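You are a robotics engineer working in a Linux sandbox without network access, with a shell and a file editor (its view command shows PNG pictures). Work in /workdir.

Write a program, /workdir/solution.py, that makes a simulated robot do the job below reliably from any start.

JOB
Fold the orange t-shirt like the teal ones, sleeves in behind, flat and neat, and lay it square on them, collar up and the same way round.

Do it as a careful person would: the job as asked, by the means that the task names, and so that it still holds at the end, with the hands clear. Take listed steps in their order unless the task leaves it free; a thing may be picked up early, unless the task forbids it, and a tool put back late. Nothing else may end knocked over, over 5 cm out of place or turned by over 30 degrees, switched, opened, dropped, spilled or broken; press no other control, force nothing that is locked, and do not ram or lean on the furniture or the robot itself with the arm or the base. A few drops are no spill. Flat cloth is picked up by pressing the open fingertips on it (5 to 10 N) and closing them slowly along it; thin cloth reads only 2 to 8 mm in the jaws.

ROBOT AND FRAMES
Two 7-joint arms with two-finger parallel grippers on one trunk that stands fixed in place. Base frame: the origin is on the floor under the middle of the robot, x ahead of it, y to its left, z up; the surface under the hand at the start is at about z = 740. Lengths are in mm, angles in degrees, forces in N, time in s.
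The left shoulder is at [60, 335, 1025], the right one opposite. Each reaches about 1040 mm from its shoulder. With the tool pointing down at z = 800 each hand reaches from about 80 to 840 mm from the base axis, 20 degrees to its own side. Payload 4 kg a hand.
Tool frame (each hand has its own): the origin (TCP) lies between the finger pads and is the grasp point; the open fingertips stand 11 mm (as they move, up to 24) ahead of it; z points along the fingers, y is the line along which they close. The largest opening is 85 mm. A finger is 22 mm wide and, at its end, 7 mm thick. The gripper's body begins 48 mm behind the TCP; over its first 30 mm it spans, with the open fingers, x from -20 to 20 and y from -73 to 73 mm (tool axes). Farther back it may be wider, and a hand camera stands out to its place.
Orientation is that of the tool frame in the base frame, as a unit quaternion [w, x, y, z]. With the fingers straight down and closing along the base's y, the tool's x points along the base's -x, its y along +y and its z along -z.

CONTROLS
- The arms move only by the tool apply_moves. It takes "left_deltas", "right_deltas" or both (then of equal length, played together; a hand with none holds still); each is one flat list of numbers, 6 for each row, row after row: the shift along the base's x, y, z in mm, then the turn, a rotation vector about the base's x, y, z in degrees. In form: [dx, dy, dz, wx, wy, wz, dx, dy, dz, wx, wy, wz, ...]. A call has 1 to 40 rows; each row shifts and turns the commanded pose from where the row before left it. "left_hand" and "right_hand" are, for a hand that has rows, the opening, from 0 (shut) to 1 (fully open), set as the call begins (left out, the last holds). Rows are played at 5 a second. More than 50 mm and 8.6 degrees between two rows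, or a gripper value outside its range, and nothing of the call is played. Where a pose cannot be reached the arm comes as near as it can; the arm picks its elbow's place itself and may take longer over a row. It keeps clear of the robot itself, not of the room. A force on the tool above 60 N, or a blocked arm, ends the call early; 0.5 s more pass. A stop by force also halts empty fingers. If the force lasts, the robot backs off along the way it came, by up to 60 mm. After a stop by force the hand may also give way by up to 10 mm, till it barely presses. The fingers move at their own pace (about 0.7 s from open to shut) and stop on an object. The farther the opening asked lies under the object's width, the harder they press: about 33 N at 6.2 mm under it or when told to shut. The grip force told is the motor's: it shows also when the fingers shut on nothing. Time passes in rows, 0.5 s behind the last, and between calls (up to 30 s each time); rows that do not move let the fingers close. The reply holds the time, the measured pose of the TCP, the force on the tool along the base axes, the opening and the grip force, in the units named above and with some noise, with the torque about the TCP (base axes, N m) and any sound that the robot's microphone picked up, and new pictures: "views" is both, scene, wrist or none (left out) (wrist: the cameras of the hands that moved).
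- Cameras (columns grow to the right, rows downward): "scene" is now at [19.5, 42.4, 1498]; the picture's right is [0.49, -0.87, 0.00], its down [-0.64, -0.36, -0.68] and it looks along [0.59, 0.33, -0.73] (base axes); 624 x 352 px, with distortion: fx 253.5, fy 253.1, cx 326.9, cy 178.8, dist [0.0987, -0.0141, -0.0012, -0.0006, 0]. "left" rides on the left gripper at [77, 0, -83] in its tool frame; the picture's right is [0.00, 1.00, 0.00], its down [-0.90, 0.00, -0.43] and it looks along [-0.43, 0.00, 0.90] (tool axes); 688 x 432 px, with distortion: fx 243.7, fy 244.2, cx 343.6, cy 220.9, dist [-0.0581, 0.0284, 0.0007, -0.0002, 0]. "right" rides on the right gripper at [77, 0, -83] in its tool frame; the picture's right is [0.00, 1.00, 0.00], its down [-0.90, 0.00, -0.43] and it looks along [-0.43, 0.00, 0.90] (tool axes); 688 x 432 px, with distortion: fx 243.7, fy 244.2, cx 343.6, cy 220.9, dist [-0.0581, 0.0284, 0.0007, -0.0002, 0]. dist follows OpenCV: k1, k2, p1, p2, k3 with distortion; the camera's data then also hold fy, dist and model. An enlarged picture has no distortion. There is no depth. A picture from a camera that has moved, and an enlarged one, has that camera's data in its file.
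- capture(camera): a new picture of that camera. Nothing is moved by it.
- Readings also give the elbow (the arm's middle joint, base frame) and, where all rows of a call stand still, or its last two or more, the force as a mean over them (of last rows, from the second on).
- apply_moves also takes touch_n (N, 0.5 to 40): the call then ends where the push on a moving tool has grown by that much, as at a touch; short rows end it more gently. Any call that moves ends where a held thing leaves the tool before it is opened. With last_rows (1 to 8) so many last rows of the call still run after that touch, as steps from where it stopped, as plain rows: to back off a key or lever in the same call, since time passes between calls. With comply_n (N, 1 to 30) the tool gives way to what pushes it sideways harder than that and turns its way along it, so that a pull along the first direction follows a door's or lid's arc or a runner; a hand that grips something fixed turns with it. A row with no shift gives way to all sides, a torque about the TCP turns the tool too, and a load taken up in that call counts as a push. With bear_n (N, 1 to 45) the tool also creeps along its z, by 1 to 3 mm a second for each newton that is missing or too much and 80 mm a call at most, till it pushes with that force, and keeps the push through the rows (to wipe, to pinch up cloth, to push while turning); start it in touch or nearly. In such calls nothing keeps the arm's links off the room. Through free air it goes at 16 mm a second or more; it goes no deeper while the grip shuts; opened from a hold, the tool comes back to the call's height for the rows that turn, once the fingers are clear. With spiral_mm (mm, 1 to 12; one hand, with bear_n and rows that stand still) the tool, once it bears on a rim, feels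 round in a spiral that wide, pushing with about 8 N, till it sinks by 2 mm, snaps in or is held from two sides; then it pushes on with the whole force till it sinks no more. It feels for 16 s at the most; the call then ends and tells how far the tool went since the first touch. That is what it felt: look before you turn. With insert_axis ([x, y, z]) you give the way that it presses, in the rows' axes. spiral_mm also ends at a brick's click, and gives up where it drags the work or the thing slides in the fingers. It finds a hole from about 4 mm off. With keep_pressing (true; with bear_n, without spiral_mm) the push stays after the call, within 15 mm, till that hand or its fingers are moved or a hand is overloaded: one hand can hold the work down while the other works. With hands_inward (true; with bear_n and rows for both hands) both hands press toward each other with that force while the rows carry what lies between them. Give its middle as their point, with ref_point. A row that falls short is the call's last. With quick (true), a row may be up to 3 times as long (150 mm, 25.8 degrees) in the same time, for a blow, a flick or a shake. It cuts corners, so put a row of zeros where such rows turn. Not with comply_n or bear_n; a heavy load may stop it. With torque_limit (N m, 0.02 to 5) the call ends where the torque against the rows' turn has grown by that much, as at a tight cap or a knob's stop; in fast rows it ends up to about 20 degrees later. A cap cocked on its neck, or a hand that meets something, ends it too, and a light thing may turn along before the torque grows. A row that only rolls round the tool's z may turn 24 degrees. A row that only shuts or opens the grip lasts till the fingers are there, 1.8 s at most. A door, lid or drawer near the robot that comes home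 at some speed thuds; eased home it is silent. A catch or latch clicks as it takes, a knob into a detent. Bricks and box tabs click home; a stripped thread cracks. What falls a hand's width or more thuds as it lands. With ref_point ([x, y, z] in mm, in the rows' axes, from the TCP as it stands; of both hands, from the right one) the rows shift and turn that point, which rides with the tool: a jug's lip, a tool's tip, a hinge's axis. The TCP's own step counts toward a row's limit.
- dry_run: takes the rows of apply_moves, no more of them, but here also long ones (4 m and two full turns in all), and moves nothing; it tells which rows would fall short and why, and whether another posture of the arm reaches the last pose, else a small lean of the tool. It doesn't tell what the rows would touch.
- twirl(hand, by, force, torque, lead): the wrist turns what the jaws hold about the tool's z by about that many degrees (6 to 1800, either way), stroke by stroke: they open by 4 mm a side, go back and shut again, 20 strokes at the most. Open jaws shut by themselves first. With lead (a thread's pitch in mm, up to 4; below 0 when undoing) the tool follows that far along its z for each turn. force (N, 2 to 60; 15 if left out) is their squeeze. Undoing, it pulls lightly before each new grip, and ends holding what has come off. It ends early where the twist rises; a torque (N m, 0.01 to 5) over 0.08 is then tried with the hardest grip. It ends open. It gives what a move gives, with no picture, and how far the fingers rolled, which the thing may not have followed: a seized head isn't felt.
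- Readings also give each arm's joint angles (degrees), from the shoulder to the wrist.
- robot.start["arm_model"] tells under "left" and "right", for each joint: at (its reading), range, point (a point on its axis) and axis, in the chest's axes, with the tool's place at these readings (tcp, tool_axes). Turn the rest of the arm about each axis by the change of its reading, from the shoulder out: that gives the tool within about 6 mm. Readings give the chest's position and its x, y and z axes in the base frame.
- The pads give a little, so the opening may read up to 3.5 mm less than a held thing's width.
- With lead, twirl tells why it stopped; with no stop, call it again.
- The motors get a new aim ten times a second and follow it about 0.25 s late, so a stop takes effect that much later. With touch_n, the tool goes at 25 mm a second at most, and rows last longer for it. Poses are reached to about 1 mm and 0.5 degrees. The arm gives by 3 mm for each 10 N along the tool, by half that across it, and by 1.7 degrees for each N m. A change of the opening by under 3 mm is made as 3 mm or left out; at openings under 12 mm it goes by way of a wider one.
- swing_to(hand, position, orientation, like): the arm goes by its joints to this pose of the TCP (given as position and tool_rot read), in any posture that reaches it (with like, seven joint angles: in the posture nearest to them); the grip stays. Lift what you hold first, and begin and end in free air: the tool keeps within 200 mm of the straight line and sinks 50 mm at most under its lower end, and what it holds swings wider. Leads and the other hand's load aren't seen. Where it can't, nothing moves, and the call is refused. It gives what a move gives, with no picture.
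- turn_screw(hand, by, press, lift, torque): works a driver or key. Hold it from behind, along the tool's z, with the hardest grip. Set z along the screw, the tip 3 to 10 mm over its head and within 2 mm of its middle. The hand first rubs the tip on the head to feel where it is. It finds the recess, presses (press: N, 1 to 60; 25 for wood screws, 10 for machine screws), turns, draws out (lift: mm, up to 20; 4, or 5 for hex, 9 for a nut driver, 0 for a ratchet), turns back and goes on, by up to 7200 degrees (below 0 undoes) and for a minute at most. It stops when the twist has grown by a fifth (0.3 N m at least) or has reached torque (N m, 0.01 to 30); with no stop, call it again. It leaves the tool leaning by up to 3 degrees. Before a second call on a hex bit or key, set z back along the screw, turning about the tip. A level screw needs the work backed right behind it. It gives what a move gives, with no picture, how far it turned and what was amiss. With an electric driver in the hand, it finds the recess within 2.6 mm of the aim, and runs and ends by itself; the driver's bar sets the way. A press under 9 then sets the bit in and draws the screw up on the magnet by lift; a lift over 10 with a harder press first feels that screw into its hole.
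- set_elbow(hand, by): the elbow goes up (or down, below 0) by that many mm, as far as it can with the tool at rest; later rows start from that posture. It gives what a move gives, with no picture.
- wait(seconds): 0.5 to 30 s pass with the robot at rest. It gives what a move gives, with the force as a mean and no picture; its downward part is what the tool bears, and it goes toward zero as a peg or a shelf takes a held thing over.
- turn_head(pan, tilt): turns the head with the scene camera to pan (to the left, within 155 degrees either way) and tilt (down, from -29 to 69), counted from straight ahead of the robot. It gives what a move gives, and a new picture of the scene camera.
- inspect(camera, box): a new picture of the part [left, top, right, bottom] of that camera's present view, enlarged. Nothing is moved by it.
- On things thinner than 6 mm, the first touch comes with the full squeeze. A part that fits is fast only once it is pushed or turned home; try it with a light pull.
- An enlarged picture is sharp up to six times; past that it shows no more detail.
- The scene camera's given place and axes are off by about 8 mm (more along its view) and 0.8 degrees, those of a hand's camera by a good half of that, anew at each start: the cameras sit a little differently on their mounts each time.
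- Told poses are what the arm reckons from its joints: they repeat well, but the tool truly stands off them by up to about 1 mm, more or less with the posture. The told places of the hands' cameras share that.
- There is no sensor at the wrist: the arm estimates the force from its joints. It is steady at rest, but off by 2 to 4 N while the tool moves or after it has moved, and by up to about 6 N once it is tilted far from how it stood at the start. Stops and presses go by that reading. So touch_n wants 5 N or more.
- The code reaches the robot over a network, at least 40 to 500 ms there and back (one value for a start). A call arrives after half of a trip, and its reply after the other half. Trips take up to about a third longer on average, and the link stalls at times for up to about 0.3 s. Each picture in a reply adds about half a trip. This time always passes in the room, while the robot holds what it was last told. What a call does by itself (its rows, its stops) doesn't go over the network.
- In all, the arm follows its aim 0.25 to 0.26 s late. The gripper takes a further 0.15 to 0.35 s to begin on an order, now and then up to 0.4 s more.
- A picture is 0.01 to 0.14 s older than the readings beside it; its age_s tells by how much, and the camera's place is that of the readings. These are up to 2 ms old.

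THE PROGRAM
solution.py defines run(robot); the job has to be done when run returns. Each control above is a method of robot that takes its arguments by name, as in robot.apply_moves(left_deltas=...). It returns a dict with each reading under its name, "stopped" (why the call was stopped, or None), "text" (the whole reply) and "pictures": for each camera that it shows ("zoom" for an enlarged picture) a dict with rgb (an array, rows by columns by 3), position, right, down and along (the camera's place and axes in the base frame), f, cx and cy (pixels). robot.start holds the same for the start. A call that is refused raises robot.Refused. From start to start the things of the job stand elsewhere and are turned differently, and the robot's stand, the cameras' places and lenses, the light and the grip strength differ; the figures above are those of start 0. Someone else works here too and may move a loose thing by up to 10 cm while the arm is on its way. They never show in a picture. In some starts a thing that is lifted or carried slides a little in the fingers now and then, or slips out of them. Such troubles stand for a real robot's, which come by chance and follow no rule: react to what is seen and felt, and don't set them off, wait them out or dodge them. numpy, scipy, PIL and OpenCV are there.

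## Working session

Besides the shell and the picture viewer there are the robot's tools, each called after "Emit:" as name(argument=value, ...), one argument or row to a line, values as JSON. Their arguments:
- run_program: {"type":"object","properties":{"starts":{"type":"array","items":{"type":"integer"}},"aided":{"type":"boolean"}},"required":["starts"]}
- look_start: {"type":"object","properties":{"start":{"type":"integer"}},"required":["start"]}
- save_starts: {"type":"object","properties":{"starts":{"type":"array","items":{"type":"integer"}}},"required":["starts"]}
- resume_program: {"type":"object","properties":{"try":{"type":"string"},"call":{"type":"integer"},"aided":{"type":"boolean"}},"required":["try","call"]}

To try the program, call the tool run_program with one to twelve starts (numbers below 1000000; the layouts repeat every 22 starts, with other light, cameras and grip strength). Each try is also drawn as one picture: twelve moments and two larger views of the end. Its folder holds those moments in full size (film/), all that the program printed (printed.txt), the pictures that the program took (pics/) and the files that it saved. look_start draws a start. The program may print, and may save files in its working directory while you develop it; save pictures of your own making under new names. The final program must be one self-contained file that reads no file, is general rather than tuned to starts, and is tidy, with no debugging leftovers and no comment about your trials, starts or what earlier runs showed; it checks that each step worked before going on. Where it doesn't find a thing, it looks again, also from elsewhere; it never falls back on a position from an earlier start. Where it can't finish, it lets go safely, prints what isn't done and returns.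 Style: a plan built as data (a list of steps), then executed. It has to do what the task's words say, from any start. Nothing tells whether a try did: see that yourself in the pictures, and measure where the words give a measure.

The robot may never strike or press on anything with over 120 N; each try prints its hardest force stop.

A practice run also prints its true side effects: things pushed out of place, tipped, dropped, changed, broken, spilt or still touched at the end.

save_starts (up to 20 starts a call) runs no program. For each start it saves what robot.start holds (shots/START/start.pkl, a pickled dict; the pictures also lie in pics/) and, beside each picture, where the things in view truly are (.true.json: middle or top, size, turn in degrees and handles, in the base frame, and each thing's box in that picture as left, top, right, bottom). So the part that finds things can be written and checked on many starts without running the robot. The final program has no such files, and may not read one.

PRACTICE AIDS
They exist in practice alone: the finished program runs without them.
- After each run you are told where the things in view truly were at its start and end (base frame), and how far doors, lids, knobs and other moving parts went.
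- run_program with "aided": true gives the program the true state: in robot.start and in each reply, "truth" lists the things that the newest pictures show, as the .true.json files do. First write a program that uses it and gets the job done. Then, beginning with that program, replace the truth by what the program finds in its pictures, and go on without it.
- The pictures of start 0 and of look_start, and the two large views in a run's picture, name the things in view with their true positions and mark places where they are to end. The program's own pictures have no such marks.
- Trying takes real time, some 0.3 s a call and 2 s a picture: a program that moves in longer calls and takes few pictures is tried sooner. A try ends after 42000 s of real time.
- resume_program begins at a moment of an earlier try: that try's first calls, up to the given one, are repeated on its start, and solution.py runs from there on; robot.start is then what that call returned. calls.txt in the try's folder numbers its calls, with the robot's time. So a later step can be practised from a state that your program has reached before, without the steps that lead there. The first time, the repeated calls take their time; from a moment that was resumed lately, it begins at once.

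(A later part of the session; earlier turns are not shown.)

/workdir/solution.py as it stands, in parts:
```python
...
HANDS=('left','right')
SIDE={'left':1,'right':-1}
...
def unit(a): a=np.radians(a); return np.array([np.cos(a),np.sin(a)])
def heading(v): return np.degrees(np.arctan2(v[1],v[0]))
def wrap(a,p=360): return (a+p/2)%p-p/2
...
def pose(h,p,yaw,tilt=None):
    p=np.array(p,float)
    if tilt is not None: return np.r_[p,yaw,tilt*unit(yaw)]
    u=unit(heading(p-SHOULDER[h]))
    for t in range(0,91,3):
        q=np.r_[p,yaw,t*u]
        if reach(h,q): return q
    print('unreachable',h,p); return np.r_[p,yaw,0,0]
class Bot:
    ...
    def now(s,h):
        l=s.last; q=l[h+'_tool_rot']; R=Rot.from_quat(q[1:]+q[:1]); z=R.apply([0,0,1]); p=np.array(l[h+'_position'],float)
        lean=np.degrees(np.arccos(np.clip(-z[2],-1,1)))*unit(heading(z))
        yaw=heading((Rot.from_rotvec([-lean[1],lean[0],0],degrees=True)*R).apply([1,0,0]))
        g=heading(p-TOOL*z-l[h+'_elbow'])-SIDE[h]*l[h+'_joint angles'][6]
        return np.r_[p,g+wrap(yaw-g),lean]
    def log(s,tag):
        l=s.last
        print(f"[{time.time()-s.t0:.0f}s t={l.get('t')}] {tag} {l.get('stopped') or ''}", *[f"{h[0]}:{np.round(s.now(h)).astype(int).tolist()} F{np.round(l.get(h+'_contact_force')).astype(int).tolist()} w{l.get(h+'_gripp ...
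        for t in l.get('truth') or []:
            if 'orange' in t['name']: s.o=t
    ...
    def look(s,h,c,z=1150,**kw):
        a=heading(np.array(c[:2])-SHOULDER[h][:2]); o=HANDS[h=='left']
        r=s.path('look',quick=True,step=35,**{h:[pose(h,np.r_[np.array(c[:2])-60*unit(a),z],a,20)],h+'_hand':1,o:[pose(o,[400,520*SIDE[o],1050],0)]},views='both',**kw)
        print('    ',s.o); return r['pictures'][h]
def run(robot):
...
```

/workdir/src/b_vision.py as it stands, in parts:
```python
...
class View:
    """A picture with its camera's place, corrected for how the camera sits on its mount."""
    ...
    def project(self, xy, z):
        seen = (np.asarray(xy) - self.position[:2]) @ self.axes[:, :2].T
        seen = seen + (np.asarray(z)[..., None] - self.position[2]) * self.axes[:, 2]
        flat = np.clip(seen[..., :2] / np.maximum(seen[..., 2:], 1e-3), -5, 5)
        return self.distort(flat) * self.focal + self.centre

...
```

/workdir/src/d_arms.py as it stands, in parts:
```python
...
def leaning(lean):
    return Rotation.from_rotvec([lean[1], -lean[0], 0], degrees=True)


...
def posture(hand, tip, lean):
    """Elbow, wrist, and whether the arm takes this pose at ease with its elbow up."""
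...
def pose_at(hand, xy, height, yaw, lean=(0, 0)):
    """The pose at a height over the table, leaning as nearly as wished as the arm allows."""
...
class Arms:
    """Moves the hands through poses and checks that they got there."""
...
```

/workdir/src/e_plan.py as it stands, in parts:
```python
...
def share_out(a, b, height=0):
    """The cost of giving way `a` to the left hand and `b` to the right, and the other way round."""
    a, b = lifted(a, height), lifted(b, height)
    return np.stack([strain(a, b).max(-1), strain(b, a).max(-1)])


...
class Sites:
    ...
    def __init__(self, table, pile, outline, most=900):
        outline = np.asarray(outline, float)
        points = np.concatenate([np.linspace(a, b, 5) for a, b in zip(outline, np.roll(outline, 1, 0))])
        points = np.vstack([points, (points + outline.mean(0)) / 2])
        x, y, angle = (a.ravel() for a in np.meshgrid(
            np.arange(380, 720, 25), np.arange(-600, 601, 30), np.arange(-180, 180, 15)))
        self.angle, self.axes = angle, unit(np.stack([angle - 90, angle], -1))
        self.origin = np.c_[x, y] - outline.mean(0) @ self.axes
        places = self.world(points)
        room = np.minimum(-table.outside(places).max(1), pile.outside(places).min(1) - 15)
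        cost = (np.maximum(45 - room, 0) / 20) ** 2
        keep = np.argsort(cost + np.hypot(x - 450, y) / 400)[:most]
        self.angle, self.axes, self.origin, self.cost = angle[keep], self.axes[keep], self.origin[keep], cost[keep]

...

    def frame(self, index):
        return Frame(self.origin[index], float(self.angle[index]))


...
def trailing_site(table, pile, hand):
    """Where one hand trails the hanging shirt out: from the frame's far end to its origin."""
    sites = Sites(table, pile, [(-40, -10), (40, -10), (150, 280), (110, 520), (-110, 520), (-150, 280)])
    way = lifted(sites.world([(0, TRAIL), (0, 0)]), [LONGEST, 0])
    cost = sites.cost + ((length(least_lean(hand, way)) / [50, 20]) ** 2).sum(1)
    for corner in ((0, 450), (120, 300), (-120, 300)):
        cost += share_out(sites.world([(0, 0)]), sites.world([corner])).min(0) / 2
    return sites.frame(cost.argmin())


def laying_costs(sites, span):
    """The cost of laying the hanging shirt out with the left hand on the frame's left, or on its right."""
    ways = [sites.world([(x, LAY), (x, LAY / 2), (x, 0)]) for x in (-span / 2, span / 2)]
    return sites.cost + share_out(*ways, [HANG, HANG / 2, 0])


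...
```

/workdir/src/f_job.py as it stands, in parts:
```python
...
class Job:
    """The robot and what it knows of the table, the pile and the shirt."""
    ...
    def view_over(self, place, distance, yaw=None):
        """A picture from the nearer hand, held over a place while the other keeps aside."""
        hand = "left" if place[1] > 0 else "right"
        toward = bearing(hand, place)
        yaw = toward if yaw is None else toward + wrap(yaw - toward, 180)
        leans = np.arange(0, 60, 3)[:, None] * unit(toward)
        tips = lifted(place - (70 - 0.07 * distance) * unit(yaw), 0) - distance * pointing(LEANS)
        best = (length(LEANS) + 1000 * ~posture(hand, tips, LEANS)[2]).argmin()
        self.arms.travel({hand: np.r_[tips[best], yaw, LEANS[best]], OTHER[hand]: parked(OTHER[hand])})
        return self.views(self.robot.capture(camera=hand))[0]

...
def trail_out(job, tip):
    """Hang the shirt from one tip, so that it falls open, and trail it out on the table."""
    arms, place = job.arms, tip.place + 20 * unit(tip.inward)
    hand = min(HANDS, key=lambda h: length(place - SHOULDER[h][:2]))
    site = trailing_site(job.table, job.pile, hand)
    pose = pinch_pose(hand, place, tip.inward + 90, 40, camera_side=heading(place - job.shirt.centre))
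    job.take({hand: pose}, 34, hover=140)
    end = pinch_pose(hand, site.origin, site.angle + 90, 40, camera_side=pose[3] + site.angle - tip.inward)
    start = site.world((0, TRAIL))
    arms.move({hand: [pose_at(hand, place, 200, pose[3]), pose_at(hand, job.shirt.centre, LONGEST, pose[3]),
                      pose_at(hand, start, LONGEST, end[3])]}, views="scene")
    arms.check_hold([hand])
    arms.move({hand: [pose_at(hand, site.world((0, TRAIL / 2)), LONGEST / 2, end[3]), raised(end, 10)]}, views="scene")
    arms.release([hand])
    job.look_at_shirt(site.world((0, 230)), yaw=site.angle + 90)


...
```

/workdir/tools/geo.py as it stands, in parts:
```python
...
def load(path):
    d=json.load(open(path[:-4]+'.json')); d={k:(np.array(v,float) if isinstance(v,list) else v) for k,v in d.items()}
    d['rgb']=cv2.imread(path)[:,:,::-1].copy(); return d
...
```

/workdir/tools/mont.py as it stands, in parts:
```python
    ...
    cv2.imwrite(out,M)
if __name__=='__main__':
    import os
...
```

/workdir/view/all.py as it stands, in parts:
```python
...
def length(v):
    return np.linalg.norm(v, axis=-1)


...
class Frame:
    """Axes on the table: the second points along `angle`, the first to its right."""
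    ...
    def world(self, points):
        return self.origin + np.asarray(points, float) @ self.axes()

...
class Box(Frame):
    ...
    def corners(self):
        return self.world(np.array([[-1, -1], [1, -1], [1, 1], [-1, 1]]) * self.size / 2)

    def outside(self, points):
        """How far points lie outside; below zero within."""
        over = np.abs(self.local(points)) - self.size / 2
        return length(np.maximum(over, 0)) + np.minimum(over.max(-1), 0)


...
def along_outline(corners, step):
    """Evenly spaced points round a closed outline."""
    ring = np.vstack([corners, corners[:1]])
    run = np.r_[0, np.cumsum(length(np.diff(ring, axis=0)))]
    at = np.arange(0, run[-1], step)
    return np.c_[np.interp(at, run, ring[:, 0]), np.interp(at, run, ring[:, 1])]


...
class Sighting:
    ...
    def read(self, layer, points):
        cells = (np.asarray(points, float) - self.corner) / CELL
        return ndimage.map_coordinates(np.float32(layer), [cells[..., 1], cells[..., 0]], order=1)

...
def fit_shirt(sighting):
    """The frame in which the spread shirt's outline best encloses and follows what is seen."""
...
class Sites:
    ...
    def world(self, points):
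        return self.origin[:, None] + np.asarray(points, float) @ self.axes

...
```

```bash
cd /workdir && cat > src/x_dev.py <<'EOF'
# ---- DEV layer
import time, json, traceback, pickle
np.set_printoptions(precision=1, suppress=True, linewidth=250)
T0 = time.time()
def log(*a):
    with open("log.txt", "a") as f: print(*a, file=f)
class Spy:
    def __init__(s, robot):
        s.r = robot; s.start = robot.start; s.Refused = robot.Refused; s.n = 0; s.orange = None; s.teal = None; s.last = robot.start; s.note(robot.start)
    def note(s, r):
        for t in r.get("truth") or []:
            if "orange" in t["name"]: s.orange = t
        teal = [t for t in r.get("truth") or [] if "teal" in t["name"]]
        if teal: s.teal = teal
        if "left_position" in r: s.last = r
    def __getattr__(s, name):
        def call(**kw):
            s.n += 1
            try: r = getattr(s.r, name)(**kw)
            except s.Refused as e:
                log("REFUSED", name, e); raise
            s.note(r); text = ""
            if "left_position" in r and name not in ("capture", "inspect"):
                a = Arms(s); a.reading = r
                text = " ".join(f"{h[0]}:{np.round(a.pose(h) - [0, 0, 740, 0, 0, 0]).astype(int).tolist()} F{np.round(r[h + '_contact_force']).astype(int).tolist()} w{r[h + '_gripper_width']} j3={r[h + '_joint angles'][2]:.0f}".replace(", ", ",") for h in HANDS if h + "_deltas" in kw or kw.get("hand") == h)
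            rows = len(kw.get("left_deltas") or kw.get("right_deltas") or []) // 6
            log(f"#{s.n} [{time.time() - T0:.0f}s t={r.get('t')}] {name.replace('apply_moves', 'mv')}{rows or ''}", *[k for k in ("bear_n", "touch_n") if k in kw], text, r.get("stopped") or "",
                *[f"{k[:20]}: {str(v)[:80]}" for k, v in r.items() if (len(k) > 22 or "sound" in k) and "allow" not in k])
            return r
        return call
LOOKS = []
_look = Job.look
def look(self, colour, *a, **k):
    s = _look(self, colour, *a, **k)
    if ZOOM:
        px = s.view.project(s.outline, TABLE_Z + 5); lo, hi = np.maximum(px.min(0) - 12, 0), np.minimum(px.max(0) + 12, [687, 431])
        z = self.robot.inspect(camera=s.view.camera, box=[int(v) for v in (*lo, *hi)])["pictures"]["zoom"]
    else: z = None
    rec = dict(step=STEP[0], colour=colour, n=self.robot.n, cam=s.view.camera, pic=dict(s.view.picture), zoom=z and dict(z), mounts=self.mounts, near=s.centre, truth=self.robot.orange, teal=self.robot.teal,
               frame=self.frame and (self.frame.origin, self.frame.angle), pile=self.pile and (self.pile.origin, self.pile.angle, self.pile.size), table=(self.table.origin, self.table.angle, self.table.size))
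    LOOKS.append(1); pickle.dump(rec, open(f"look{len(LOOKS):02d}.pkl", "wb"))
    log("LOOK", len(LOOKS), colour, s.centre, s.area, len(s.print), self.robot.orange if colour == "orange" else self.robot.teal)
    return s
Job.look = look
STEP = [""]
ZOOM = True
def step(name, f, *a):
    STEP[0] = name; log("==", name); return f(*a)
EOF
cat > src/y_exp.py <<'EOF'
def S(inset=18, opening=34, tilt=40, sweep=30, up=20, along=False): return dict(inset=inset, opening=opening, tilt=tilt, sweep=sweep, up=up, along=along)
def H(way, x=62, inset=22, opening=40, tilt=40, sweep=20): return dict(way=way, x=x, inset=inset, opening=opening, tilt=tilt, sweep=sweep)
def C(inset=15, opening=60, along=False, tilt=35, sweep=20): return dict(inset=inset, opening=opening, along=along, tilt=tilt, sweep=sweep)
VARIANTS = {
    -4.9: dict(hem_close="across", hem_inset=24, side={-1: S(), 1: S(tilt=0)}, half=H("hem"), carry=C()),                      # 2
    10.5: dict(hem_close="along", hem_inset=22, side={-1: S(inset=9), 1: S(inset=9, tilt=0)}, half=H("collar"), carry=C()),       # 4
    0.4: dict(hem_close="diag", hem_inset=20, side={-1: S(inset=13, opening=24), 1: S(inset=13, opening=24, sweep=0)}, half=H("hem", inset=10), carry=C(inset=20, along=True, opening=50)),  # 5
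    -20.5: dict(hem_close="across", hem_inset=16, side={-1: S(inset=5, opening=34), 1: S(inset=7, along=True)}, half=H("collar", inset=10), carry=C(inset=20, along=True, opening=50, tilt=0, sweep=0)),  # 6
    14.7: dict(hem_close="diag", hem_inset=20, side={-1: S(inset=9, sweep=0), 1: S(inset=9, up=60)}, half=H("hem", tilt=0), carry=C(inset=30, opening=50)),  # 13
    -27.5: dict(hem_close="along", hem_inset=22, side={-1: S(inset=7, opening=24), 1: S(inset=7, opening=24, tilt=20)}, half=H("collar", tilt=20), carry=C(inset=30, opening=50, tilt=0, sweep=0)),  # 1
}
P = {}
def nearest_tip(job, k):
    p = np.array(job.robot.orange["own_corners"][k][:2], float)
    tip = min(job.shirt.tips(), key=lambda t: length(t.place - p))
    return tip, length(tip.place - p)
def run(robot):
    robot = Spy(robot); job = Job(robot)
    P.update(VARIANTS[min(VARIANTS, key=lambda k: abs(k - robot.start["head pan, tilt"][0]))]); log(P)
    try:
        step("survey", survey, job); log(job.table, job.pile, job.mounts)
        step("trail", trail_out, job, nearest_tip(job, 3)[0])
        hems = 0
        for k in range(4):
            tips, offs = zip(*[nearest_tip(job, i) for i in range(4)]); log("offs", np.array(offs))
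            up = len(job.shirt.print) > 300
            if hems and not up and job.shirt.area > 0.9 * cv2.contourArea(np.float32(SHIRT)) or hems == 2: break
            if k and max(offs[:2]) < 30:
                step("hem", lay_by_hem, job, tips[:2], up); hems += 1
            else:
                a = 3; b = 0 if length(tips[0].place - tips[3].place) < length(tips[1].place - tips[3].place) else 1
                if k: a, b = sorted(np.argsort(offs)[:2])
                step("open", open_out, job, [tips[a], tips[b]])
        job.frame = fit_shirt(job.shirt)
        for side in (-1, 1): step("side", fold_side, job, side)
        step("half", fold_in_half, job)
        step("carry", lay_on_pile, job)
    except Exception:
        log(traceback.format_exc()); print(traceback.format_exc()[-300:])
    print("t", robot.last["t"], "real", int(time.time() - T0), STEP)
EOF
cat > tools/build.sh <<'EOF'
#!/bin/sh
# build.sh dev | final
cd /workdir
if [ "$1" = final ]; then cat src/[a-w]_*.py > solution.py; else cat src/[a-z]_*.py > solution.py; fi
python3 -m py_compile solution.py && wc -l solution.py
EOF
chmod +x tools/build.sh; cat > tools/mock.py <<'EOF'
import sys,os,types,pickle,numpy as np,cv2
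from scipy.spatial.transform import Rotation as R
S=types.ModuleType('S'); sys.modules['S']=S
exec(compile(open('/workdir/solution.py').read(),'/workdir/solution.py','exec'),S.__dict__)
os.makedirs('/tmp/mock',exist_ok=True); os.chdir('/tmp/mock'); os.system('rm -f log.txt *.pkl')
import json
class Mock:
    class Refused(Exception): pass
    def __init__(s,k,table):
        s.d=pickle.load(open(f'/workdir/shots/{k}/start.pkl','rb')); s.pics=s.d['pictures']
        import glob
        T=[]
        for f in glob.glob(f'/workdir/shots/{k}/pics/*.true.json'):
            t=json.load(open(f)); T+=t if isinstance(t,list) else t['things']
        teal=[t for t in T if 'teal' in t['name']][0]; o=[t for t in T if 'orange' in t['name']][0]
        s.table=S.Box(np.array(table,float),0,np.array([1200.,700])); s.pile=S.Box(np.array(teal['centre'][:2],float),teal['yaw']+90,np.array([189.,229]))
        s.set('survey',S.Frame(np.array(o['centre'][:2],float),0)); s.yaw={h:S.Arms(types.SimpleNamespace(start=s.d)).pose(h)[3] for h in S.HANDS}
        s.start=s.reply(['scene','left','right'])
    def set(s,step,F):
        poly={'survey':[(-90,-80),(90,-80),(100,90),(-80,100)],'trail':[(0,-230),(140,70),(40,250),(-70,200)],'open':S.SHIRT-[0,200],'hem':S.SHIRT-[0,200],
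              'side':[(-95,-215),(152,-215),(152,50),(230,130),(60,215),(-95,200)],'half':[(-95,-110),(95,-110),(95,110),(-95,110)],'carry':[(-95,-110),(95,-110),(95,110),(-95,110)]}[step]
        s.poly=F.world(poly); s.own=s.poly[[0,-1,3,-4]] if len(poly)>8 else s.poly[[1,2,3,0]]
    def render(s,cam):
        p=dict(s.pics[cam])
        if cam!='scene':
            w,x,y,z=s.d[cam+'_tool_rot']; r=R.from_quat([x,y,z,w])
            p.update(position=np.array(s.d[cam+'_position'])+r.apply([77,0,-83]),right=r.apply([0,1,0]),down=r.apply([-.903,0,-.43]),along=r.apply([-.43,0,.903]))
        v=S.View(cam,p,np.zeros(6)); im=np.full(p['rgb'].shape,70,np.uint8)
        for poly,z,c in((s.table.corners(),740,(220,220,220)),(s.pile.corners(),770,(50,120,130)),(s.pile.world([(-45,-60),(45,-60),(45,10),(-45,10)]),782,(60,80,150)),(s.poly,744,(200,140,30))):
            cv2.fillPoly(im,[np.int32(v.project(S.along_outline(poly,10),z))],c)
        p['rgb']=im; return p
    def reply(s,cams,stopped=None):
        return dict(s.d,pictures={c:s.render(c) for c in cams},stopped=stopped,truth=[dict(name='orange',own_corners=s.own.round().tolist())])
    def turn_head(s,pan,tilt):
        r=R.from_euler('yz',[tilt,pan],degrees=True); s.pics['scene'].update(right=r.apply([0,-1,0]),down=r.apply([0,0,-1]),along=r.apply([1,0,0])); return s.reply(['scene'])
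    def capture(s,camera): return s.reply([camera])
    def inspect(s,camera,box): r=s.reply([camera]); r['pictures']={'zoom':r['pictures'][camera]}; return r
    def set_elbow(s,hand,by): return s.reply([])
    def wait(s,seconds): return s.reply([])
    def apply_moves(s,views=None,quick=False,**kw):
        s.d=dict(s.d); hs=[h for h in S.HANDS if h+'_deltas' in kw]; json.dumps(kw)
        for h in hs:
            rows=np.array(kw[h+'_deltas']).reshape(-1,6); k=3 if quick else 1
            assert 1<=len(rows)<=40 and S.length(rows[:,:3]).max()<=50*k and S.length(rows[:,3:]).max()<=8.6*k,rows
            if 'touch_n' in kw: rows=rows[:3]
            w,x,y,z=s.d[h+'_tool_rot']; r=R.from_quat([x,y,z,w])
            for row in rows:
                r=R.from_rotvec(row[3:],degrees=True)*r; a=r.apply([0,0,1]); lean=np.degrees(np.arccos(np.clip(-a[2],-1,1)))*S.unit(S.heading(a))
                s.yaw[h]+=S.wrap(S.heading((S.leaning(lean).inv()*r).apply([1,0,0]))-s.yaw[h])
            q=r.as_quat(); s.d[h+'_tool_rot']=[q[3],*q[:3]]; p=s.d[h+'_position']=np.array(s.d[h+'_position'])+rows[:,:3].sum(0)
            e,wr,easy=S.posture(h,p+24*a,lean); s.d[h+'_elbow']=e; j7=S.SIDE[h]*(S.heading(wr-e)-s.yaw[h]); s.d[h+'_joint angles']=[0]*6+[j7]
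            if not easy or abs(j7)>170: print('   uneasy',S.STEP,h,p,lean,j7)
            if h+'_hand' in kw: assert 0<=kw[h+'_hand']<=1; s.d[h+'_gripper_width']=round(max(85*kw[h+'_hand'],3))
        s.d['t']=round(s.d['t']+len(rows)/5+.8,1)
        return s.reply({None:[],'none':[],'scene':['scene'],'wrist':hs,'both':['scene']+hs}[views])
TABLES={0:(650,350),1:(550,-250),2:(550,-50),3:(650,-350),16:(650,-350),6:(600,-100),7:(600,-100),9:(700,-100),18:(700,-100),11:(550,-400),13:(550,50),15:(550,50),20:(550,-300)}
if __name__=='__main__':
    for k in map(int,sys.argv[1:]):
        print('start',k); S.run(Mock(k,TABLES[k]))
EOF
tools/build.sh && python3 tools/mock.py 2 && cut -c1-220 /tmp/mock/log.txt
```

```text
969 solution.py
start 2
()
    return umr_minimum(a, axis, None, out, keepdims, initial, where)
ValueError: zero-size array to reduction operation minimum which has no identity

t 118.0 real 4 ['side']
{'hem_close': 'across', 'hem_inset': 24, 'side': {-1: {'inset': 18, 'opening': 34, 'tilt': 40, 'sweep': 30, 'up': 20, 'along': False}, 1: {'inset': 18, 'opening': 34, 'tilt': 0, 'sweep': 30, 'up': 20, 'along': False}}, '
== survey
#1 [0s t=0.0] turn_head  
#2 [0s t=2.0] mv6 l:[430,330,386,-90,0,0] F[0,0,0] w85.1 j3=0 r:[430,-330,386,90,0,0] F[0,0,0] w85.1 j3=0 
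#3 [0s t=4.0] mv6 l:[476,380,437,0,15,0] F[0,0,0] w85.1 j3=0 r:[476,-380,437,0,15,0] F[0,0,0] w85.1 j3=0 
#4 [1s t=5.4] mv3 l:[380,350,330,0,0,0] F[0,0,0] w85 j3=0 r:[356,-366,330,-6,0,0] F[0,0,0] w85 j3=0 
#5 [1s t=5.4] capture  
#6 [1s t=5.4] inspect  
LOOK 1 teal [ 392.3 -397. ] 44300.0 1747 None
#7 [1s t=7.2] mv5 l:[492,43,380,-34,0,0] F[0,0,0] w85 j3=0 r:[380,-350,330,0,0,0] F[0,0,0] w85 j3=0 
#8 [1s t=7.2] capture  
#9 [1s t=7.2] inspect  
LOOK 2 orange [529.1  19.1] 32052.0 0 {'name': 'orange', 'own_corners': [[442.0, -67.0], [612.0, -77.0], [622.0, 103.0], [442.0, 113.0]]}
Box(origin=array([550.1, -49.9]), angle=np.float64(89.9784187695466), size=array([ 702.5, 1201.9])) Box(origin=array([ 392., -397.]), angle=22.094356536865234, size=array([191.8, 231.4])) {'scene': array([-0.1, -1.2,  0.
== trail
#10 [2s t=10.2] mv11 l:[458,97,140,113,0,0] F[0,0,0] w85 j3=0 
#11 [2s t=11.8] mv4 l:[458,97,3,113,0,0] F[0,0,0] w34 j3=0 
#12 [2s t=13.0] mv2 bear_n l:[458,97,1,113,0,0] F[0,0,0] w34 j3=0 
#13 [2s t=14.0] mv1 bear_n l:[458,97,1,113,0,0] F[0,0,0] w3 j3=0 
#14 [2s t=22.6] mv39 l:[455,387,520,-90,12,0] F[0,0,0] w3 j3=0 
#15 [2s t=27.0] mv18 l:[455,-173,10,-90,0,0] F[0,0,0] w3 j3=0 
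#16 [2s t=28.0] mv1 l:[455,-173,10,-90,0,0] F[0,0,0] w26 j3=0 
#17 [2s t=29.4] mv3 l:[455,-173,88,-90,0,0] F[0,0,0] w26 j3=0 
#18 [2s t=31.6] mv7 l:[385,126,494,0,4,-8] F[0,0,0] w85 j3=0 
#19 [2s t=31.6] capture  
#20 [2s t=31.6] inspect  
LOOK 3 orange [529.2  18.9] 32440.0 0 {'name': 'orange', 'own_corners': [[442.0, -67.0], [612.0, -77.0], [622.0, 103.0], [442.0, 113.0]]}
offs [1.5 2.1 3.  2.7]
== open
site Frame(origin=array([698.2, -21.8]), angle=165.0) 1 1.0210508686449689
#21 [2s t=33.6] mv6 l:[458,98,70,-49,0,0] F[0,0,0] w85 j3=0 r:[457,-52,70,42,0,0] F[0,0,0] w85 j3=0 
#22 [2s t=35.0] mv3 l:[458,98,3,-49,0,0] F[0,0,0] w34 j3=0 r:[457,-52,3,42,0,0] F[0,0,0] w34 j3=0 
#23 [2s t=36.2] mv2 bear_n l:[458,98,1,-49,0,0] F[0,0,0] w34 j3=0 r:[457,-52,1,42,0,0] F[0,0,0] w34 j3=0 
#24 [2s t=37.2] mv1 bear_n l:[458,98,1,-49,0,0] F[0,0,0] w3 j3=0 r:[457,-52,1,42,0,0] F[0,0,0] w3 j3=0 
#25 [2s t=40.4] mv12 l:[473,131,450,-56,4,0] F[0,0,0] w3 j3=0 r:[446,-67,450,35,4,0] F[0,0,0] w3 j3=0 
#26 [2s t=41.8] mv32 touch_n l:[475,146,450,-56,4,0] F[0,0,0] w3 j3=0 r:[444,-82,450,35,4,0] F[0,0,0] w3 j3=0 
#27 [2s t=44.0] mv7 l:[254,213,450,-64,0,0] F[0,0,0] w3 j3=0 r:[196,-3,450,27,0,0] F[0,0,0] w3 j3=0 
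#28 [2s t=48.2] mv17 l:[727,86,7,-64,0,-4] F[0,0,0] w3 j3=0 r:[669,-130,7,27,0,0] F[0,0,0] w3 j3=0 
#29 [2s t=49.2] mv1 l:[727,86,7,-64,0,-4] F[0,0,0] w26 j3=0 r:[669,-130,7,27,0,0] F[0,0,0] w26 j3=0 
#30 [2s t=50.6] mv3 l:[727,89,85,-64,4,-4] F[0,0,0] w26 j3=0 r:[669,-130,85,27,0,0] F[0,0,0] w26 j3=0 
#31 [2s t=52.8] mv7 l:[407,85,494,-34,8,-4] F[0,0,0] w85 j3=0 r:[380,-350,330,0,0,0] F[0,0,0] w85 j3=0 
#32 [2s t=52.8] capture  
#33 [2s t=52.8] inspect  
LOOK 4 orange [529.6  19.6] 32184.0 0 {'name': 'orange', 'own_corners': [[442.0, -67.0], [612.0, -77.0], [622.0, 103.0], [442.0, 113.0]]}
offs [3.8 3.5 2.2 0.7]
== hem
site Frame(origin=array([480.5, 218. ]), angle=-75.0) 0 2.4337088382752685
#34 [3s t=56.0] mv12 l:[462,-48,70,16,0,0] F[0,0,0] w85 j3=0 r:[593,-57,70,166,0,0] F[0,0,0] w85 j3=0 
#35 [3s t=57.4] mv3 l:[462,-48,3,16,0,0] F[0,0,0] w34 j3=0 r:[593,-57,3,166,0,0] F[0,0,0] w34 j3=0 
#36 [3s t=58.6] mv2 bear_n l:[462,-48,1,16,0,0] F[0,0,0] w34 j3=0 r:[593,-57,1,166,0,0] F[0,0,0] w34 j3=0 
#37 [3s t=59.6] mv1 bear_n l:[462,-48,1,16,0,0] F[0,0,0] w3 j3=0 r:[593,-57,1,166,0,0] F[0,0,0] w3 j3=0 
#38 [3s t=63.2] mv14 l:[526,64,450,-64,8,-4] F[0,0,0] w3 j3=0 r:[545,-135,450,86,8,0] F[0,0,0] w3 j3=0 
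#39 [3s t=64.6] mv32 touch_n l:[525,79,450,-64,8,-4] F[0,0,0] w3 j3=0 r:[547,-150,450,86,8,0] F[0,0,0] w3 j3=0 
#40 [3s t=68.0] mv13 l:[716,-226,450,-145,36,-36] F[0,0,0] w3 j3=0 r:[499,-284,450,5,4,0] F[0,0,0] w3 j3=0 
#41 [3s t=72.2] mv17 l:[589,247,7,-145,0,0] F[0,0,0] w3 j3=0 r:[372,189,7,5,0,0] F[0,0,0] w3 j3=0 
#42 [3s t=73.2] mv1 l:[589,247,7,-145,0,0] F[0,0,0] w26 j3=0 r:[372,189,7,5,0,0] F[0,0,0] w26 j3=0 
#43 [3s t=74.6] mv3 l:[589,247,85,-145,0,0] F[0,0,0] w26 j3=0 r:[372,189,85,5,0,0] F[0,0,0] w26 j3=0 
#44 [3s t=77.2] mv9 l:[433,79,494,-33,8,-4] F[0,0,0] w85 j3=0 r:[380,-350,330,0,0,0] F[0,0,0] w85 j3=0 
#45 [3s t=77.2] capture  
#46 [3s t=77.2] inspect  
LOOK 5 orange [529.5  19.3] 32264.0 0 {'name': 'orange', 'own_corners': [[442.0, -67.0], [612.0, -77.0], [622.0, 103.0], [442.0, 113.0]]}
offs [2.3 2.7 1.9 1.6]
== hem
site Frame(origin=array([480.5, 218. ]), angle=-75.0) 0 2.4337088382752685
#47 [4s t=80.4] mv12 l:[461,-49,70,17,0,0] F[0,0,0] w85 j3=0 r:[594,-57,70,167,0,0] F[0,0,0] w85 j3=0 
#48 [4s t=81.8] mv3 l:[461,-49,3,17,0,0] F[0,0,0] w34 j3=0 r:[594,-57,3,167,0,0] F[0,0,0] w34 j3=0 
#49 [4s t=83.0] mv2 bear_n l:[461,-49,1,17,0,0] F[0,0,0] w34 j3=0 r:[594,-57,1,167,0,0] F[0,0,0] w34 j3=0 
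#50 [4s t=84.0] mv1 bear_n l:[461,-49,1,17,0,0] F[0,0,0] w3 j3=0 r:[594,-57,1,167,0,0] F[0,0,0] w3 j3=0 
#51 [4s t=87.6] mv14 l:[526,64,450,-64,8,-4] F[0,0,0] w3 j3=0 r:[546,-135,450,86,8,0] F[0,0,0] w3 j3=0 
#52 [4s t=89.0] mv32 touch_n l:[524,79,450,-64,8,-4] F[0,0,0] w3 j3=0 r:[547,-150,450,86,8,0] F[0,0,0] w3 j3=0 
#53 [4s t=92.4] mv13 l:[716,-226,450,-145,36,-36] F[0,0,0] w3 j3=0 r:[499,-284,450,5,4,0] F[0,0,0] w3 j3=0 
#54 [4s t=96.6] mv17 l:[589,247,7,-145,0,0] F[0,0,0] w3 j3=0 r:[372,189,7,5,0,0] F[0,0,0] w3 j3=0 
#55 [4s t=97.6] mv1 l:[589,247,7,-145,0,0] F[0,0,0] w26 j3=0 r:[372,189,7,5,0,0] F[0,0,0] w26 j3=0 
#56 [4s t=99.0] mv3 l:[589,247,85,-145,0,0] F[0,0,0] w26 j3=0 r:[372,189,85,5,0,0] F[0,0,0] w26 j3=0 
#57 [4s t=101.6] mv9 l:[433,79,494,-33,8,-4] F[0,0,0] w85 j3=0 r:[380,-350,330,0,0,0] F[0,0,0] w85 j3=0 
#58 [4s t=101.6] capture  
#59 [4s t=101.6] inspect  
LOOK 6 orange [529.5  19.3] 32264.0 0 {'name': 'orange', 'own_corners': [[442.0, -67.0], [612.0, -77.0], [622.0, 103.0], [442.0, 113.0]]}
offs [2.3 2.7 1.9 1.6]
== side
#60 [4s t=104.0] mv8 l:[472,99,70,-29,0,0] F[0,0,0] w85 j3=0 r:[599,84,70,-29,0,0] F[0,0,0] w85 j3=0 
#61 [4s t=105.4] mv3 l:[472,99,3,-29,0,0] F[0,0,0] w34 j3=0 r:[599,84,3,-29,0,0] F[0,0,0] w34 j3=0 
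#62 [4s t=106.6] mv2 bear_n l:[472,99,1,-29,0,0] F[0,0,0] w34 j3=0 r:[599,84,1,-29,0,0] F[0,0,0] w34 j3=0 
#63 [4s t=107.6] mv1 bear_n l:[472,99,1,-29,0,0] F[0,0,0] w3 j3=0 r:[599,84,1,-29,0,0] F[0,0,0] w3 j3=0 
#64 [4s t=110.8] mv12 l:[422,8,13,-29,19,35] F[0,0,0] w3 j3=0 r:[503,-91,13,-29,0,32] F[0,0,0] w3 j3=0 
#65 [4s t=111.8] mv1 l:[422,8,13,-29,19,35] F[0,0,0] w26 j3=0 r:[503,-91,13,-29,0,32] F[0,0,0] w26 j3=0 
#66 [4s t=113.2] mv3 l:[398,-35,84,-29,19,35] F[0,0,0] w26 j3=0 r:[489,-133,86,-29,0,32] F[0,0,0] w26 j3=0 
#67 [4s t=115.4] mv7 l:[380,350,330,0,0,0] F[0,0,0] w85 j3=0 r:[364,-95,449,60,0,4] F[0,0,0] w85 j3=0 
#68 [4s t=115.4] capture  
#69 [4s t=118.0] mv9 l:[479,83,474,-120,8,-4] F[0,0,0] w85 j3=0 r:[380,-350,330,0,0,0] F[0,0,0] w85 j3=0 
#70 [4s t=118.0] capture  
#71 [5s t=118.0] inspect  
LOOK 7 orange [530.2  18.9] 32332.0 0 {'name': 'orange', 'own_corners': [[442.0, -67.0], [612.0, -77.0], [622.0, 103.0], [442.0, 113.0]]}
== side
Traceback (most recent call last):
  File "/workdir/solution.py", line 964, in run
    for side in (-1, 1): step("side", fold_side, job, side)
                         ~~~~^^^^^^^^^^^^^^^^^^^^^^^^^^^^^^
  File "/workdir/solution.py", line 929, in step
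    STEP[0] = name; log("==", name); return f(*a)
                                            ~^^^^
  File "/workdir/solution.py", line 829, in fold_side
    bottom = outline[(outline[:, 0] > 100) & (outline[:, 0] < 135), 1].min()
ValueError: zero-size array to reduction operation minimum which has no identity
```

```bash
cd /workdir && python3 - <<'EOF'
p='tools/mock.py'; s=open(p).read()
s=s.replace("TABLES={","""_las=S.Job.look_at_shirt
def las(job,near=None,distance=500,yaw=None):
    if near is not None: job.robot.r.set(S.STEP[0],S.Frame(near,job.frame.angle if job.frame else SITE[0]))
    return _las(job,near,distance,yaw)
S.Job.look_at_shirt=las
SITE=[0]; _bs=S.best_site
def bs(*a):
    r=_bs(*a); SITE[0]=r[0].angle; return r
S.best_site=bs
TABLES={""")
open(p,'w').write(s)
p='src/e_plan.py'; s=open(p).read()
s=s.replace("""        outline = np.asarray(outline, float)
        points =""","""        self.table, self.pile, outline = table, pile, np.asarray(outline, float)
        points =""")
s=s.replace("""        places = self.world(points)
        room = np.minimum(-table.outside(places).max(1), pile.outside(places).min(1) - 15)
        cost = (np.maximum(45 - room, 0) / 20) ** 2
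""","""        cost = self.tightness(points)
""")
s=s.replace("""    def frame(self, index):""","""    def tightness(self, points, wanted=45):
        places = self.world(points)
        room = np.minimum(-self.table.outside(places).max(1), self.pile.outside(places).min(1) - 15)
        return (np.maximum(wanted - room, 0) / 20) ** 2

    def frame(self, index):""")
s=s.replace("    cost = sites.cost + ((length(least_lean","    cost = sites.cost + sites.tightness([(-60, TRAIL), (60, TRAIL)], 20)\n    cost += ((length(least_lean")
s=s.replace("    return sites.cost + share_out(*ways, [HANG, HANG / 2, 0])","    return sites.cost + sites.tightness([(-80, LAY), (0, LAY), (80, LAY)], 20) + share_out(*ways, [HANG, HANG / 2, 0])")
open(p,'w').write(s)
p='src/f_job.py'; s=open(p).read()
s=s.replace("""pose_at(hand, start, LONGEST, end[3])]}, views="scene")""","""pose_at(hand, start, LONGEST, end[3])]}, pace=1.5, views="scene")""")
s=s.replace("        leans = np.arange(0, 60, 3)[:, None] * unit(toward)\n","")
open(p,'w').write(s)
EOF
tools/build.sh && for k in 2 1 6 13 0 3; do python3 tools/mock.py $k; grep -E "^site" /tmp/mock/log.txt; done; python3 tools/mock.py 2; tail -42 /tmp/mock/log.txt | cut -c1-170 | grep -v -E "capture|inspect"
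```

```text
972 solution.py
start 2
   uneasy ['hem'] right [683.3 101.4 836. ] [ 2.7 14.8] 49.337475302521696
   uneasy ['side'] right [732.5  29.8 836.3] [18.8 -9.4] -62.569944774934164
   uneasy ['half'] left [683.6 -27.7 835.8] [8.5 8.5] -80.1805732893794
t 143.8 real 3 ['carry']
site Frame(origin=array([705., 240.]), angle=-180.0) 1 1.153805583793526
site Frame(origin=array([658.5, -83.5]), angle=135.0) 1 0.8131689631364939
start 1
   uneasy ['hem'] right [ 740.9 -141.   834. ] [-0. -0.] -0.9691063141179566
   uneasy ['hem'] right [ 659.1 -175.1 1212.8] [16.  8.] 17.104292478644734
   uneasy ['side'] left [739.3 -36.1 836.4] [21.4 10.8] -63.724139645992686
t 138.6 real 3 ['carry']
site Frame(origin=array([723.2,  -8.2]), angle=-165.0) 1 1.2302515753092662
site Frame(origin=array([658.5,  83.5]), angle=-135.0) 1 0.8123207005954624
start 6
   uneasy ['trail'] right [454.6 290.9 775. ] [1.  5.9] 23.21801096326282
   uneasy ['trail'] right [454.6 290.9 775. ] [1.  5.9] 23.21801096326282
   uneasy ['hem'] right [ 539.5 -105.7 1213.7] [4. 8.] -74.77827852547351
   uneasy ['half'] right [641.8 171.3 836.2] [17.9 -1.6] -51.6854547179137
t 143.4 real 4 ['carry']
site Frame(origin=array([355.,   0.]), angle=0.0) 0 2.102222222222222
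site Frame(origin=array([ 480.5, -218. ]), angle=75.0) 0 2.4438129577063314
start 13
   uneasy ['hem'] right [679.2 108.4 836.4] [21.9 -9.9] 111.17016101914058
   uneasy ['half'] left [708.1   1.5 836. ] [10.6 10.6] -78.49989675264425
t 142.2 real 3 ['carry']
site Frame(origin=array([705., 240.]), angle=-180.0) 1 1.1553431819247226
site Frame(origin=array([683.5, -53.5]), angle=135.0) 1 1.2631486027026746
start 0
   uneasy ['open'] left [ 615.5  414.8 1213.5] [8. 8.] 21.713828368578177
   uneasy ['hem'] left [ 554.5  414.4 1213.9] [4. 4.] -90.38669105181383
t 146.6 real 3 ['carry']
site Frame(origin=array([355., 330.]), angle=0.0) 0 5.059400770113628
site Frame(origin=array([505.5, 518. ]), angle=-75.0) 0 19.38283763089512
start 3
   uneasy ['side'] right [ 788.9 -110.8  836.4] [ 17.4 -16.5] -69.42402745520417
t 141.8 real 3 ['carry']
site Frame(origin=array([355.,   0.]), angle=0.0) 0 2.579903648053905
site Frame(origin=array([505.5, 158. ]), angle=-75.0) 0 4.089547433953257
start 2
   uneasy ['hem'] right [683.3 101.4 836. ] [ 2.7 14.8] 49.337475302521696
   uneasy ['side'] right [732.5  29.8 836.3] [18.8 -9.4] -62.569944774934164
   uneasy ['half'] left [683.6 -27.7 835.8] [8.5 8.5] -80.1805732893794
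t 143.8 real 3 ['carry']
#62 [3s t=94.0] mv3 l:[557,296,3,-47,0,0] F[0,0,0] w34 j3=0 r:[740,26,7,-27,19,-9] F[0,0,0] w34 j3=0 
#63 [3s t=95.2] mv2 bear_n l:[557,296,1,-47,0,0] F[0,0,0] w34 j3=0 r:[740,26,5,-27,19,-9] F[0,0,0] w34 j3=0 
#64 [3s t=96.2] mv1 bear_n l:[557,296,1,-47,0,0] F[0,0,0] w3 j3=0 r:[740,26,5,-27,19,-9] F[0,0,0] w3 j3=0 
#65 [3s t=99.4] mv12 l:[428,174,13,-47,0,0] F[0,0,0] w3 j3=0 r:[687,-24,13,-27,0,0] F[0,0,0] w3 j3=0 
#66 [3s t=100.4] mv1 l:[428,174,13,-47,0,0] F[0,0,0] w26 j3=0 r:[687,-24,13,-27,0,0] F[0,0,0] w26 j3=0 
#67 [3s t=101.8] mv3 l:[406,154,91,-47,0,0] F[0,0,0] w26 j3=0 r:[665,-45,91,-27,0,0] F[0,0,0] w26 j3=0 
#68 [3s t=104.0] mv7 l:[448,73,448,45,4,-4] F[0,0,0] w85 j3=0 r:[380,-350,330,0,0,0] F[0,0,0] w85 j3=0 
#70 [3s t=105.2] mv2 l:[454,83,475,45,8,0] F[0,0,0] w85 j3=0 
LOOK 7 orange [531.2  92.2] 109036.0 0 {'name': 'orange', 'own_corners': [[766.0, 24.0], [579.0, 212.0], [577.0, 324.0], [591.0, -150.0]]}
== half
#73 [3s t=107.4] mv7 l:[687,-24,72,45,8,8] F[0,0,0] w85 j3=0 r:[599,-112,70,45,0,0] F[0,0,0] w85 j3=0 
#74 [3s t=108.8] mv3 l:[687,-24,9,45,8,8] F[0,0,0] w40 j3=0 r:[599,-112,7,45,0,0] F[0,0,0] w40 j3=0 
#75 [3s t=110.0] mv2 bear_n l:[687,-24,7,45,8,8] F[0,0,0] w40 j3=0 r:[599,-112,5,45,0,0] F[0,0,0] w40 j3=0 
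#76 [3s t=111.0] mv1 bear_n l:[687,-24,7,45,8,8] F[0,0,0] w3 j3=0 r:[599,-112,5,45,0,0] F[0,0,0] w3 j3=0 
#77 [3s t=115.0] mv16 l:[450,213,21,45,4,-16] F[0,0,0] w3 j3=0 r:[363,125,21,45,28,-28] F[0,0,0] w3 j3=0 
#78 [3s t=116.0] mv1 l:[450,213,21,45,4,-16] F[0,0,0] w26 j3=0 r:[363,125,21,45,28,-28] F[0,0,0] w26 j3=0 
#79 [3s t=117.4] mv3 l:[434,235,98,45,4,-16] F[0,0,0] w26 j3=0 r:[335,153,92,45,28,-28] F[0,0,0] w26 j3=0 
#80 [3s t=119.8] mv8 l:[396,160,330,-28,0,0] F[0,0,0] w85 j3=0 r:[380,-350,330,0,0,0] F[0,0,0] w85 j3=0 
LOOK 8 orange [437.4 138. ] 42380.0 0 {'name': 'orange', 'own_corners': [[583.0, 127.0], [427.0, 283.0], [293.0, 149.0], [448.0, -7.0]]}
== carry
#83 [3s t=121.4] mv4 l:[380,350,330,0,0,0] F[0,0,0] w85 j3=0 r:[346,-388,330,-11,0,0] F[0,0,0] w85 j3=0 
LOOK 9 teal [ 392.3 -396.8] 44164.0 1753 None
#86 [3s t=124.2] mv10 l:[505,70,70,-135,0,0] F[0,0,0] w85 j3=0 r:[380,-350,330,0,0,0] F[0,0,0] w85 j3=0 
#87 [3s t=125.6] mv3 l:[505,70,12,-135,0,0] F[0,0,0] w60 j3=0 
#88 [3s t=126.8] mv2 bear_n l:[505,70,10,-135,0,0] F[0,0,0] w60 j3=0 
#89 [3s t=127.8] mv1 bear_n l:[505,70,10,-135,0,0] F[0,0,0] w3 j3=0 
#90 [3s t=130.8] mv11 l:[437,138,294,-135,0,0] F[0,0,0] w3 j3=0 
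#91 [3s t=134.6] mv15 l:[514,-348,284,-68,20,-24] F[0,0,0] w3 j3=0 
#92 [3s t=138.2] mv14 l:[308,-431,58,-68,24,-12] F[0,0,0] w3 j3=0 
#93 [3s t=139.2] mv1 l:[308,-431,58,-68,24,-12] F[0,0,0] w45 j3=0 
#94 [3s t=140.8] mv4 l:[277,-432,133,-68,16,-16] F[0,0,0] w45 j3=0 
#95 [3s t=143.8] mv11 l:[380,350,330,0,0,0] F[0,0,0] w85 j3=0 r:[346,-388,330,-11,0,0] F[0,0,0] w85 j3=0 
LOOK 10 orange [ 392.1 -396.7] 42228.0 0 {'name': 'orange', 'own_corners': [[537.0, -407.0], [382.0, -252.0], [247.0, -386.0], [403.0, -542.0]]}
```

Emit:
run_program(
  starts=[1,2,4,5,6,13],
  aided=true,
)

```text
start 1: the program ran to its end; ended at 214 s after 96 calls; force stops 0; side effects: sample tee is still touched; picture: runs/009_start1/film.png
truly, at the start (base frame, mm): orange t-shirt middle [484.0, -248.0, 775.0], its own corners (two of the hem, then the upper outer ends) [[494.0, -293.0, 743.0], [497.0, -251.0, 741.0], [551.0, -195.0, 741.0], [384.0, -278.0, 741.0]], the middle of its top edge [464.0, -196.0, 746.0], 21% lying open; folded teal t-shirt middle [373.0, -551.0, 771.0], turned -83.0 degrees; folded teal t-shirt middle [385.0, -541.0, 750.0], turned -85.0 degrees
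truly, at the end (base frame, mm): orange t-shirt middle [553.0, -41.0, 750.0], its own corners (two of the hem, then the upper outer ends) [[664.0, 69.0, 760.0], [687.0, 77.0, 761.0], [482.0, -105.0, 756.0], [485.0, -132.0, 770.0]], the middle of its top edge [428.0, -187.0, 742.0], 42% lying open; folded teal t-shirt middle [385.0, -541.0, 750.0], turned -85.0 degrees; folded teal t-shirt middle [373.0, -551.0, 771.0], turned -83.0 degrees
=sweep * unit(line.angle))
    ~~~~~~~~~~~~^^^^^^^^^^^^^^^^^^^^^^^^^^^^^^^^^^^^^^^
  File "solution.py", line 557, in release
    self.move(ways)
    ~~~~~~~~~^^^^^^
  File "solution.py", line 511, in move
    raise Setback(f"the {hand} hand fell short")
<run_path>.Setback: the left hand fell short

t 213.7 real 2516 ['side']

start 2: the program ran to its end; ended at 101 s after 41 calls; force stops 0; side effects: sample tee is still touched; picture: runs/009_start2/film.png
truly, at the start (base frame, mm): orange t-shirt middle [522.0, 23.0, 775.0], its own corners (two of the hem, then the upper outer ends) [[534.0, -21.0, 743.0], [535.0, 20.0, 741.0], [587.0, 78.0, 741.0], [423.0, -10.0, 741.0]], the middle of its top edge [501.0, 74.0, 746.0], 21% lying open; folded teal t-shirt middle [393.0, -397.0, 771.0], turned -68.0 degrees; folded teal t-shirt middle [401.0, -389.0, 750.0], turned -71.0 degrees
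truly, at the end (base frame, mm): orange t-shirt middle [636.0, 361.0, 938.0], its own corners (two of the hem, then the upper outer ends) [[553.0, 314.0, 947.0], [607.0, 345.0, 1193.0], [671.0, 349.0, 871.0], [730.0, 310.0, 743.0]], the middle of its top edge [646.0, 470.0, 805.0], 17% lying open
 LONGEST - slack)
    ~~~~~~~~~~~~^^^^^^^^^^^^^^^^^^^^^^^^^
  File "solution.py", line 534, in stretch
    self.check_hold(HANDS)
    ~~~~~~~~~~~~~~~^^^^^^^
  File "solution.py", line 539, in check_hold
    raise Setback(f"no cloth in the {hand} hand")
<run_path>.Setback: no cloth in the right hand

t 100.6 real 1188 ['hem']

start 4: the program ran to its end; ended at 28 s after 16 calls; force stops 0; side effects: sample tee is still touched; picture: runs/009_start4/film.png
truly, at the start (base frame, mm): orange t-shirt middle [495.0, 115.0, 775.0], its own corners (two of the hem, then the upper outer ends) [[510.0, 71.0, 743.0], [508.0, 113.0, 741.0], [556.0, 175.0, 741.0], [399.0, 75.0, 741.0]], the middle of its top edge [470.0, 164.0, 746.0], 21% lying open; folded teal t-shirt middle [443.0, -260.0, 771.0], turned -100.0 degrees; folded teal t-shirt middle [453.0, -262.0, 750.0], turned -103.0 degrees
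truly, at the end (base frame, mm): orange t-shirt middle [508.0, 261.0, 781.0], its own corners (two of the hem, then the upper outer ends) [[464.0, 212.0, 742.0], [518.0, 368.0, 741.0], [431.0, 420.0, 741.0], [557.0, 47.0, 893.0]], the middle of its top edge [513.0, 205.0, 766.0], 32% lying open; folded teal t-shirt middle [443.0, -260.0, 771.0], turned -100.0 degrees; folded teal t-shirt middle [453.0, -262.0, 750.0], turned -103.0 degrees
2, end[3]), raised(end, 10)]}, views="scene")
    ~~~~~~~~~^^^^^^^^^^^^^^^^^^^^^^^^^^^^^^^^^^^^^^^^^^^^^^^^^^^^^^^^^^^^^^^^^^^^^^^^^^^^^^^^^^^^^^^^^^^^^^^^^^^^^^^^^^
  File "solution.py", line 511, in move
    raise Setback(f"the {hand} hand fell short")
<run_path>.Setback: the left hand fell short

t 28.1 real 304 ['trail']

start 5: the program ran to its end; ended at 31 s after 17 calls; force stops 0; side effects: none; picture: runs/009_start5/film.png
truly, at the start (base frame, mm): orange t-shirt middle [589.0, -52.0, 775.0], its own corners (two of the hem, then the upper outer ends) [[586.0, -98.0, 743.0], [600.0, -59.0, 741.0], [668.0, -19.0, 741.0], [484.0, -54.0, 741.0]], the middle of its top edge [584.0, 3.0, 746.0], 20% lying open; folded teal t-shirt middle [563.0, -445.0, 771.0], turned -63.0 degrees; folded teal t-shirt middle [570.0, -440.0, 750.0], turned -66.0 degrees
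truly, at the end (base frame, mm): orange t-shirt middle [492.0, 9.0, 753.0], its own corners (two of the hem, then the upper outer ends) [[532.0, -26.0, 749.0], [535.0, -156.0, 742.0], [560.0, -162.0, 741.0], [438.0, 270.0, 743.0]], the middle of its top edge [559.0, 49.0, 742.0], 44% lying open
ion.py", line 725, in trail_out
    arms.release([hand])
    ~~~~~~~~~~~~^^^^^^^^
  File "solution.py", line 557, in release
    self.move(ways)
    ~~~~~~~~~^^^^^^
  File "solution.py", line 511, in move
    raise Setback(f"the {hand} hand fell short")
<run_path>.Setback: the right hand fell short

t 30.8 real 358 ['trail']

start 6: the program ran to its end; ended at 173 s after 74 calls; force stops 0; side effects: none; picture: runs/009_start6/film.png
truly, at the start (base frame, mm): orange t-shirt middle [544.0, -128.0, 775.0], its own corners (two of the hem, then the upper outer ends) [[548.0, -174.0, 743.0], [557.0, -133.0, 741.0], [618.0, -85.0, 741.0], [441.0, -143.0, 741.0]], the middle of its top edge [532.0, -74.0, 746.0], 21% lying open; folded teal t-shirt middle [539.0, -402.0, 771.0], turned -95.0 degrees; folded teal t-shirt middle [549.0, -404.0, 750.0], turned -98.0 degrees
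truly, at the end (base frame, mm): orange t-shirt middle [417.0, -11.0, 746.0], its own corners (two of the hem, then the upper outer ends) [[337.0, -283.0, 745.0], [490.0, -62.0, 746.0], [347.0, 241.0, 754.0], [619.0, -111.0, 745.0]], the middle of its top edge [518.0, 127.0, 742.0], 64% lying open
^
  File "solution.py", line 523, in travel
    self.move(ways, pace=2, opening=FULL_OPENING, **options)
    ~~~~~~~~~^^^^^^^^^^^^^^^^^^^^^^^^^^^^^^^^^^^^^^^^^^^^^^^
  File "solution.py", line 511, in move
    raise Setback(f"the {hand} hand fell short")
<run_path>.Setback: the left hand fell short

t 172.7 real 2008 ['side']

start 13: the program ran to its end; ended at 237 s after 99 calls; force stops 0; side effects: none; picture: runs/009_start13/film.png
truly, at the start (base frame, mm): orange t-shirt middle [399.0, 56.0, 775.0], its own corners (two of the hem, then the upper outer ends) [[406.0, 10.0, 743.0], [411.0, 51.0, 741.0], [469.0, 104.0, 741.0], [297.0, 33.0, 741.0]], the middle of its top edge [383.0, 109.0, 746.0], 21% lying open; folded teal t-shirt middle [368.0, -247.0, 771.0], turned -91.0 degrees; folded teal t-shirt middle [378.0, -244.0, 750.0], turned -93.0 degrees
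truly, at the end (base frame, mm): orange t-shirt middle [543.0, 43.0, 750.0], its own corners (two of the hem, then the upper outer ends) [[709.0, -5.0, 784.0], [613.0, -134.0, 770.0], [425.0, 109.0, 749.0], [491.0, 137.0, 758.0]], the middle of its top edge [418.0, 198.0, 744.0], 51% lying open; folded teal t-shirt middle [368.0, -247.0, 771.0], turned -91.0 degrees; folded teal t-shirt middle [378.0, -244.0, 750.0], turned -93.0 degrees
^^^^^^^^^^^^^^^^^^^^^^^^^^^^^^^^
  File "solution.py", line 508, in move
    raise Setback(f"a move was stopped: {self.reading['stopped']}")
<run_path>.Setback: a move was stopped: stopped in row 5 (left hand): the arm was blocked (arm near the other arm); the commanded pose is now the measured one

t 236.9 real 2847 ['half']
```

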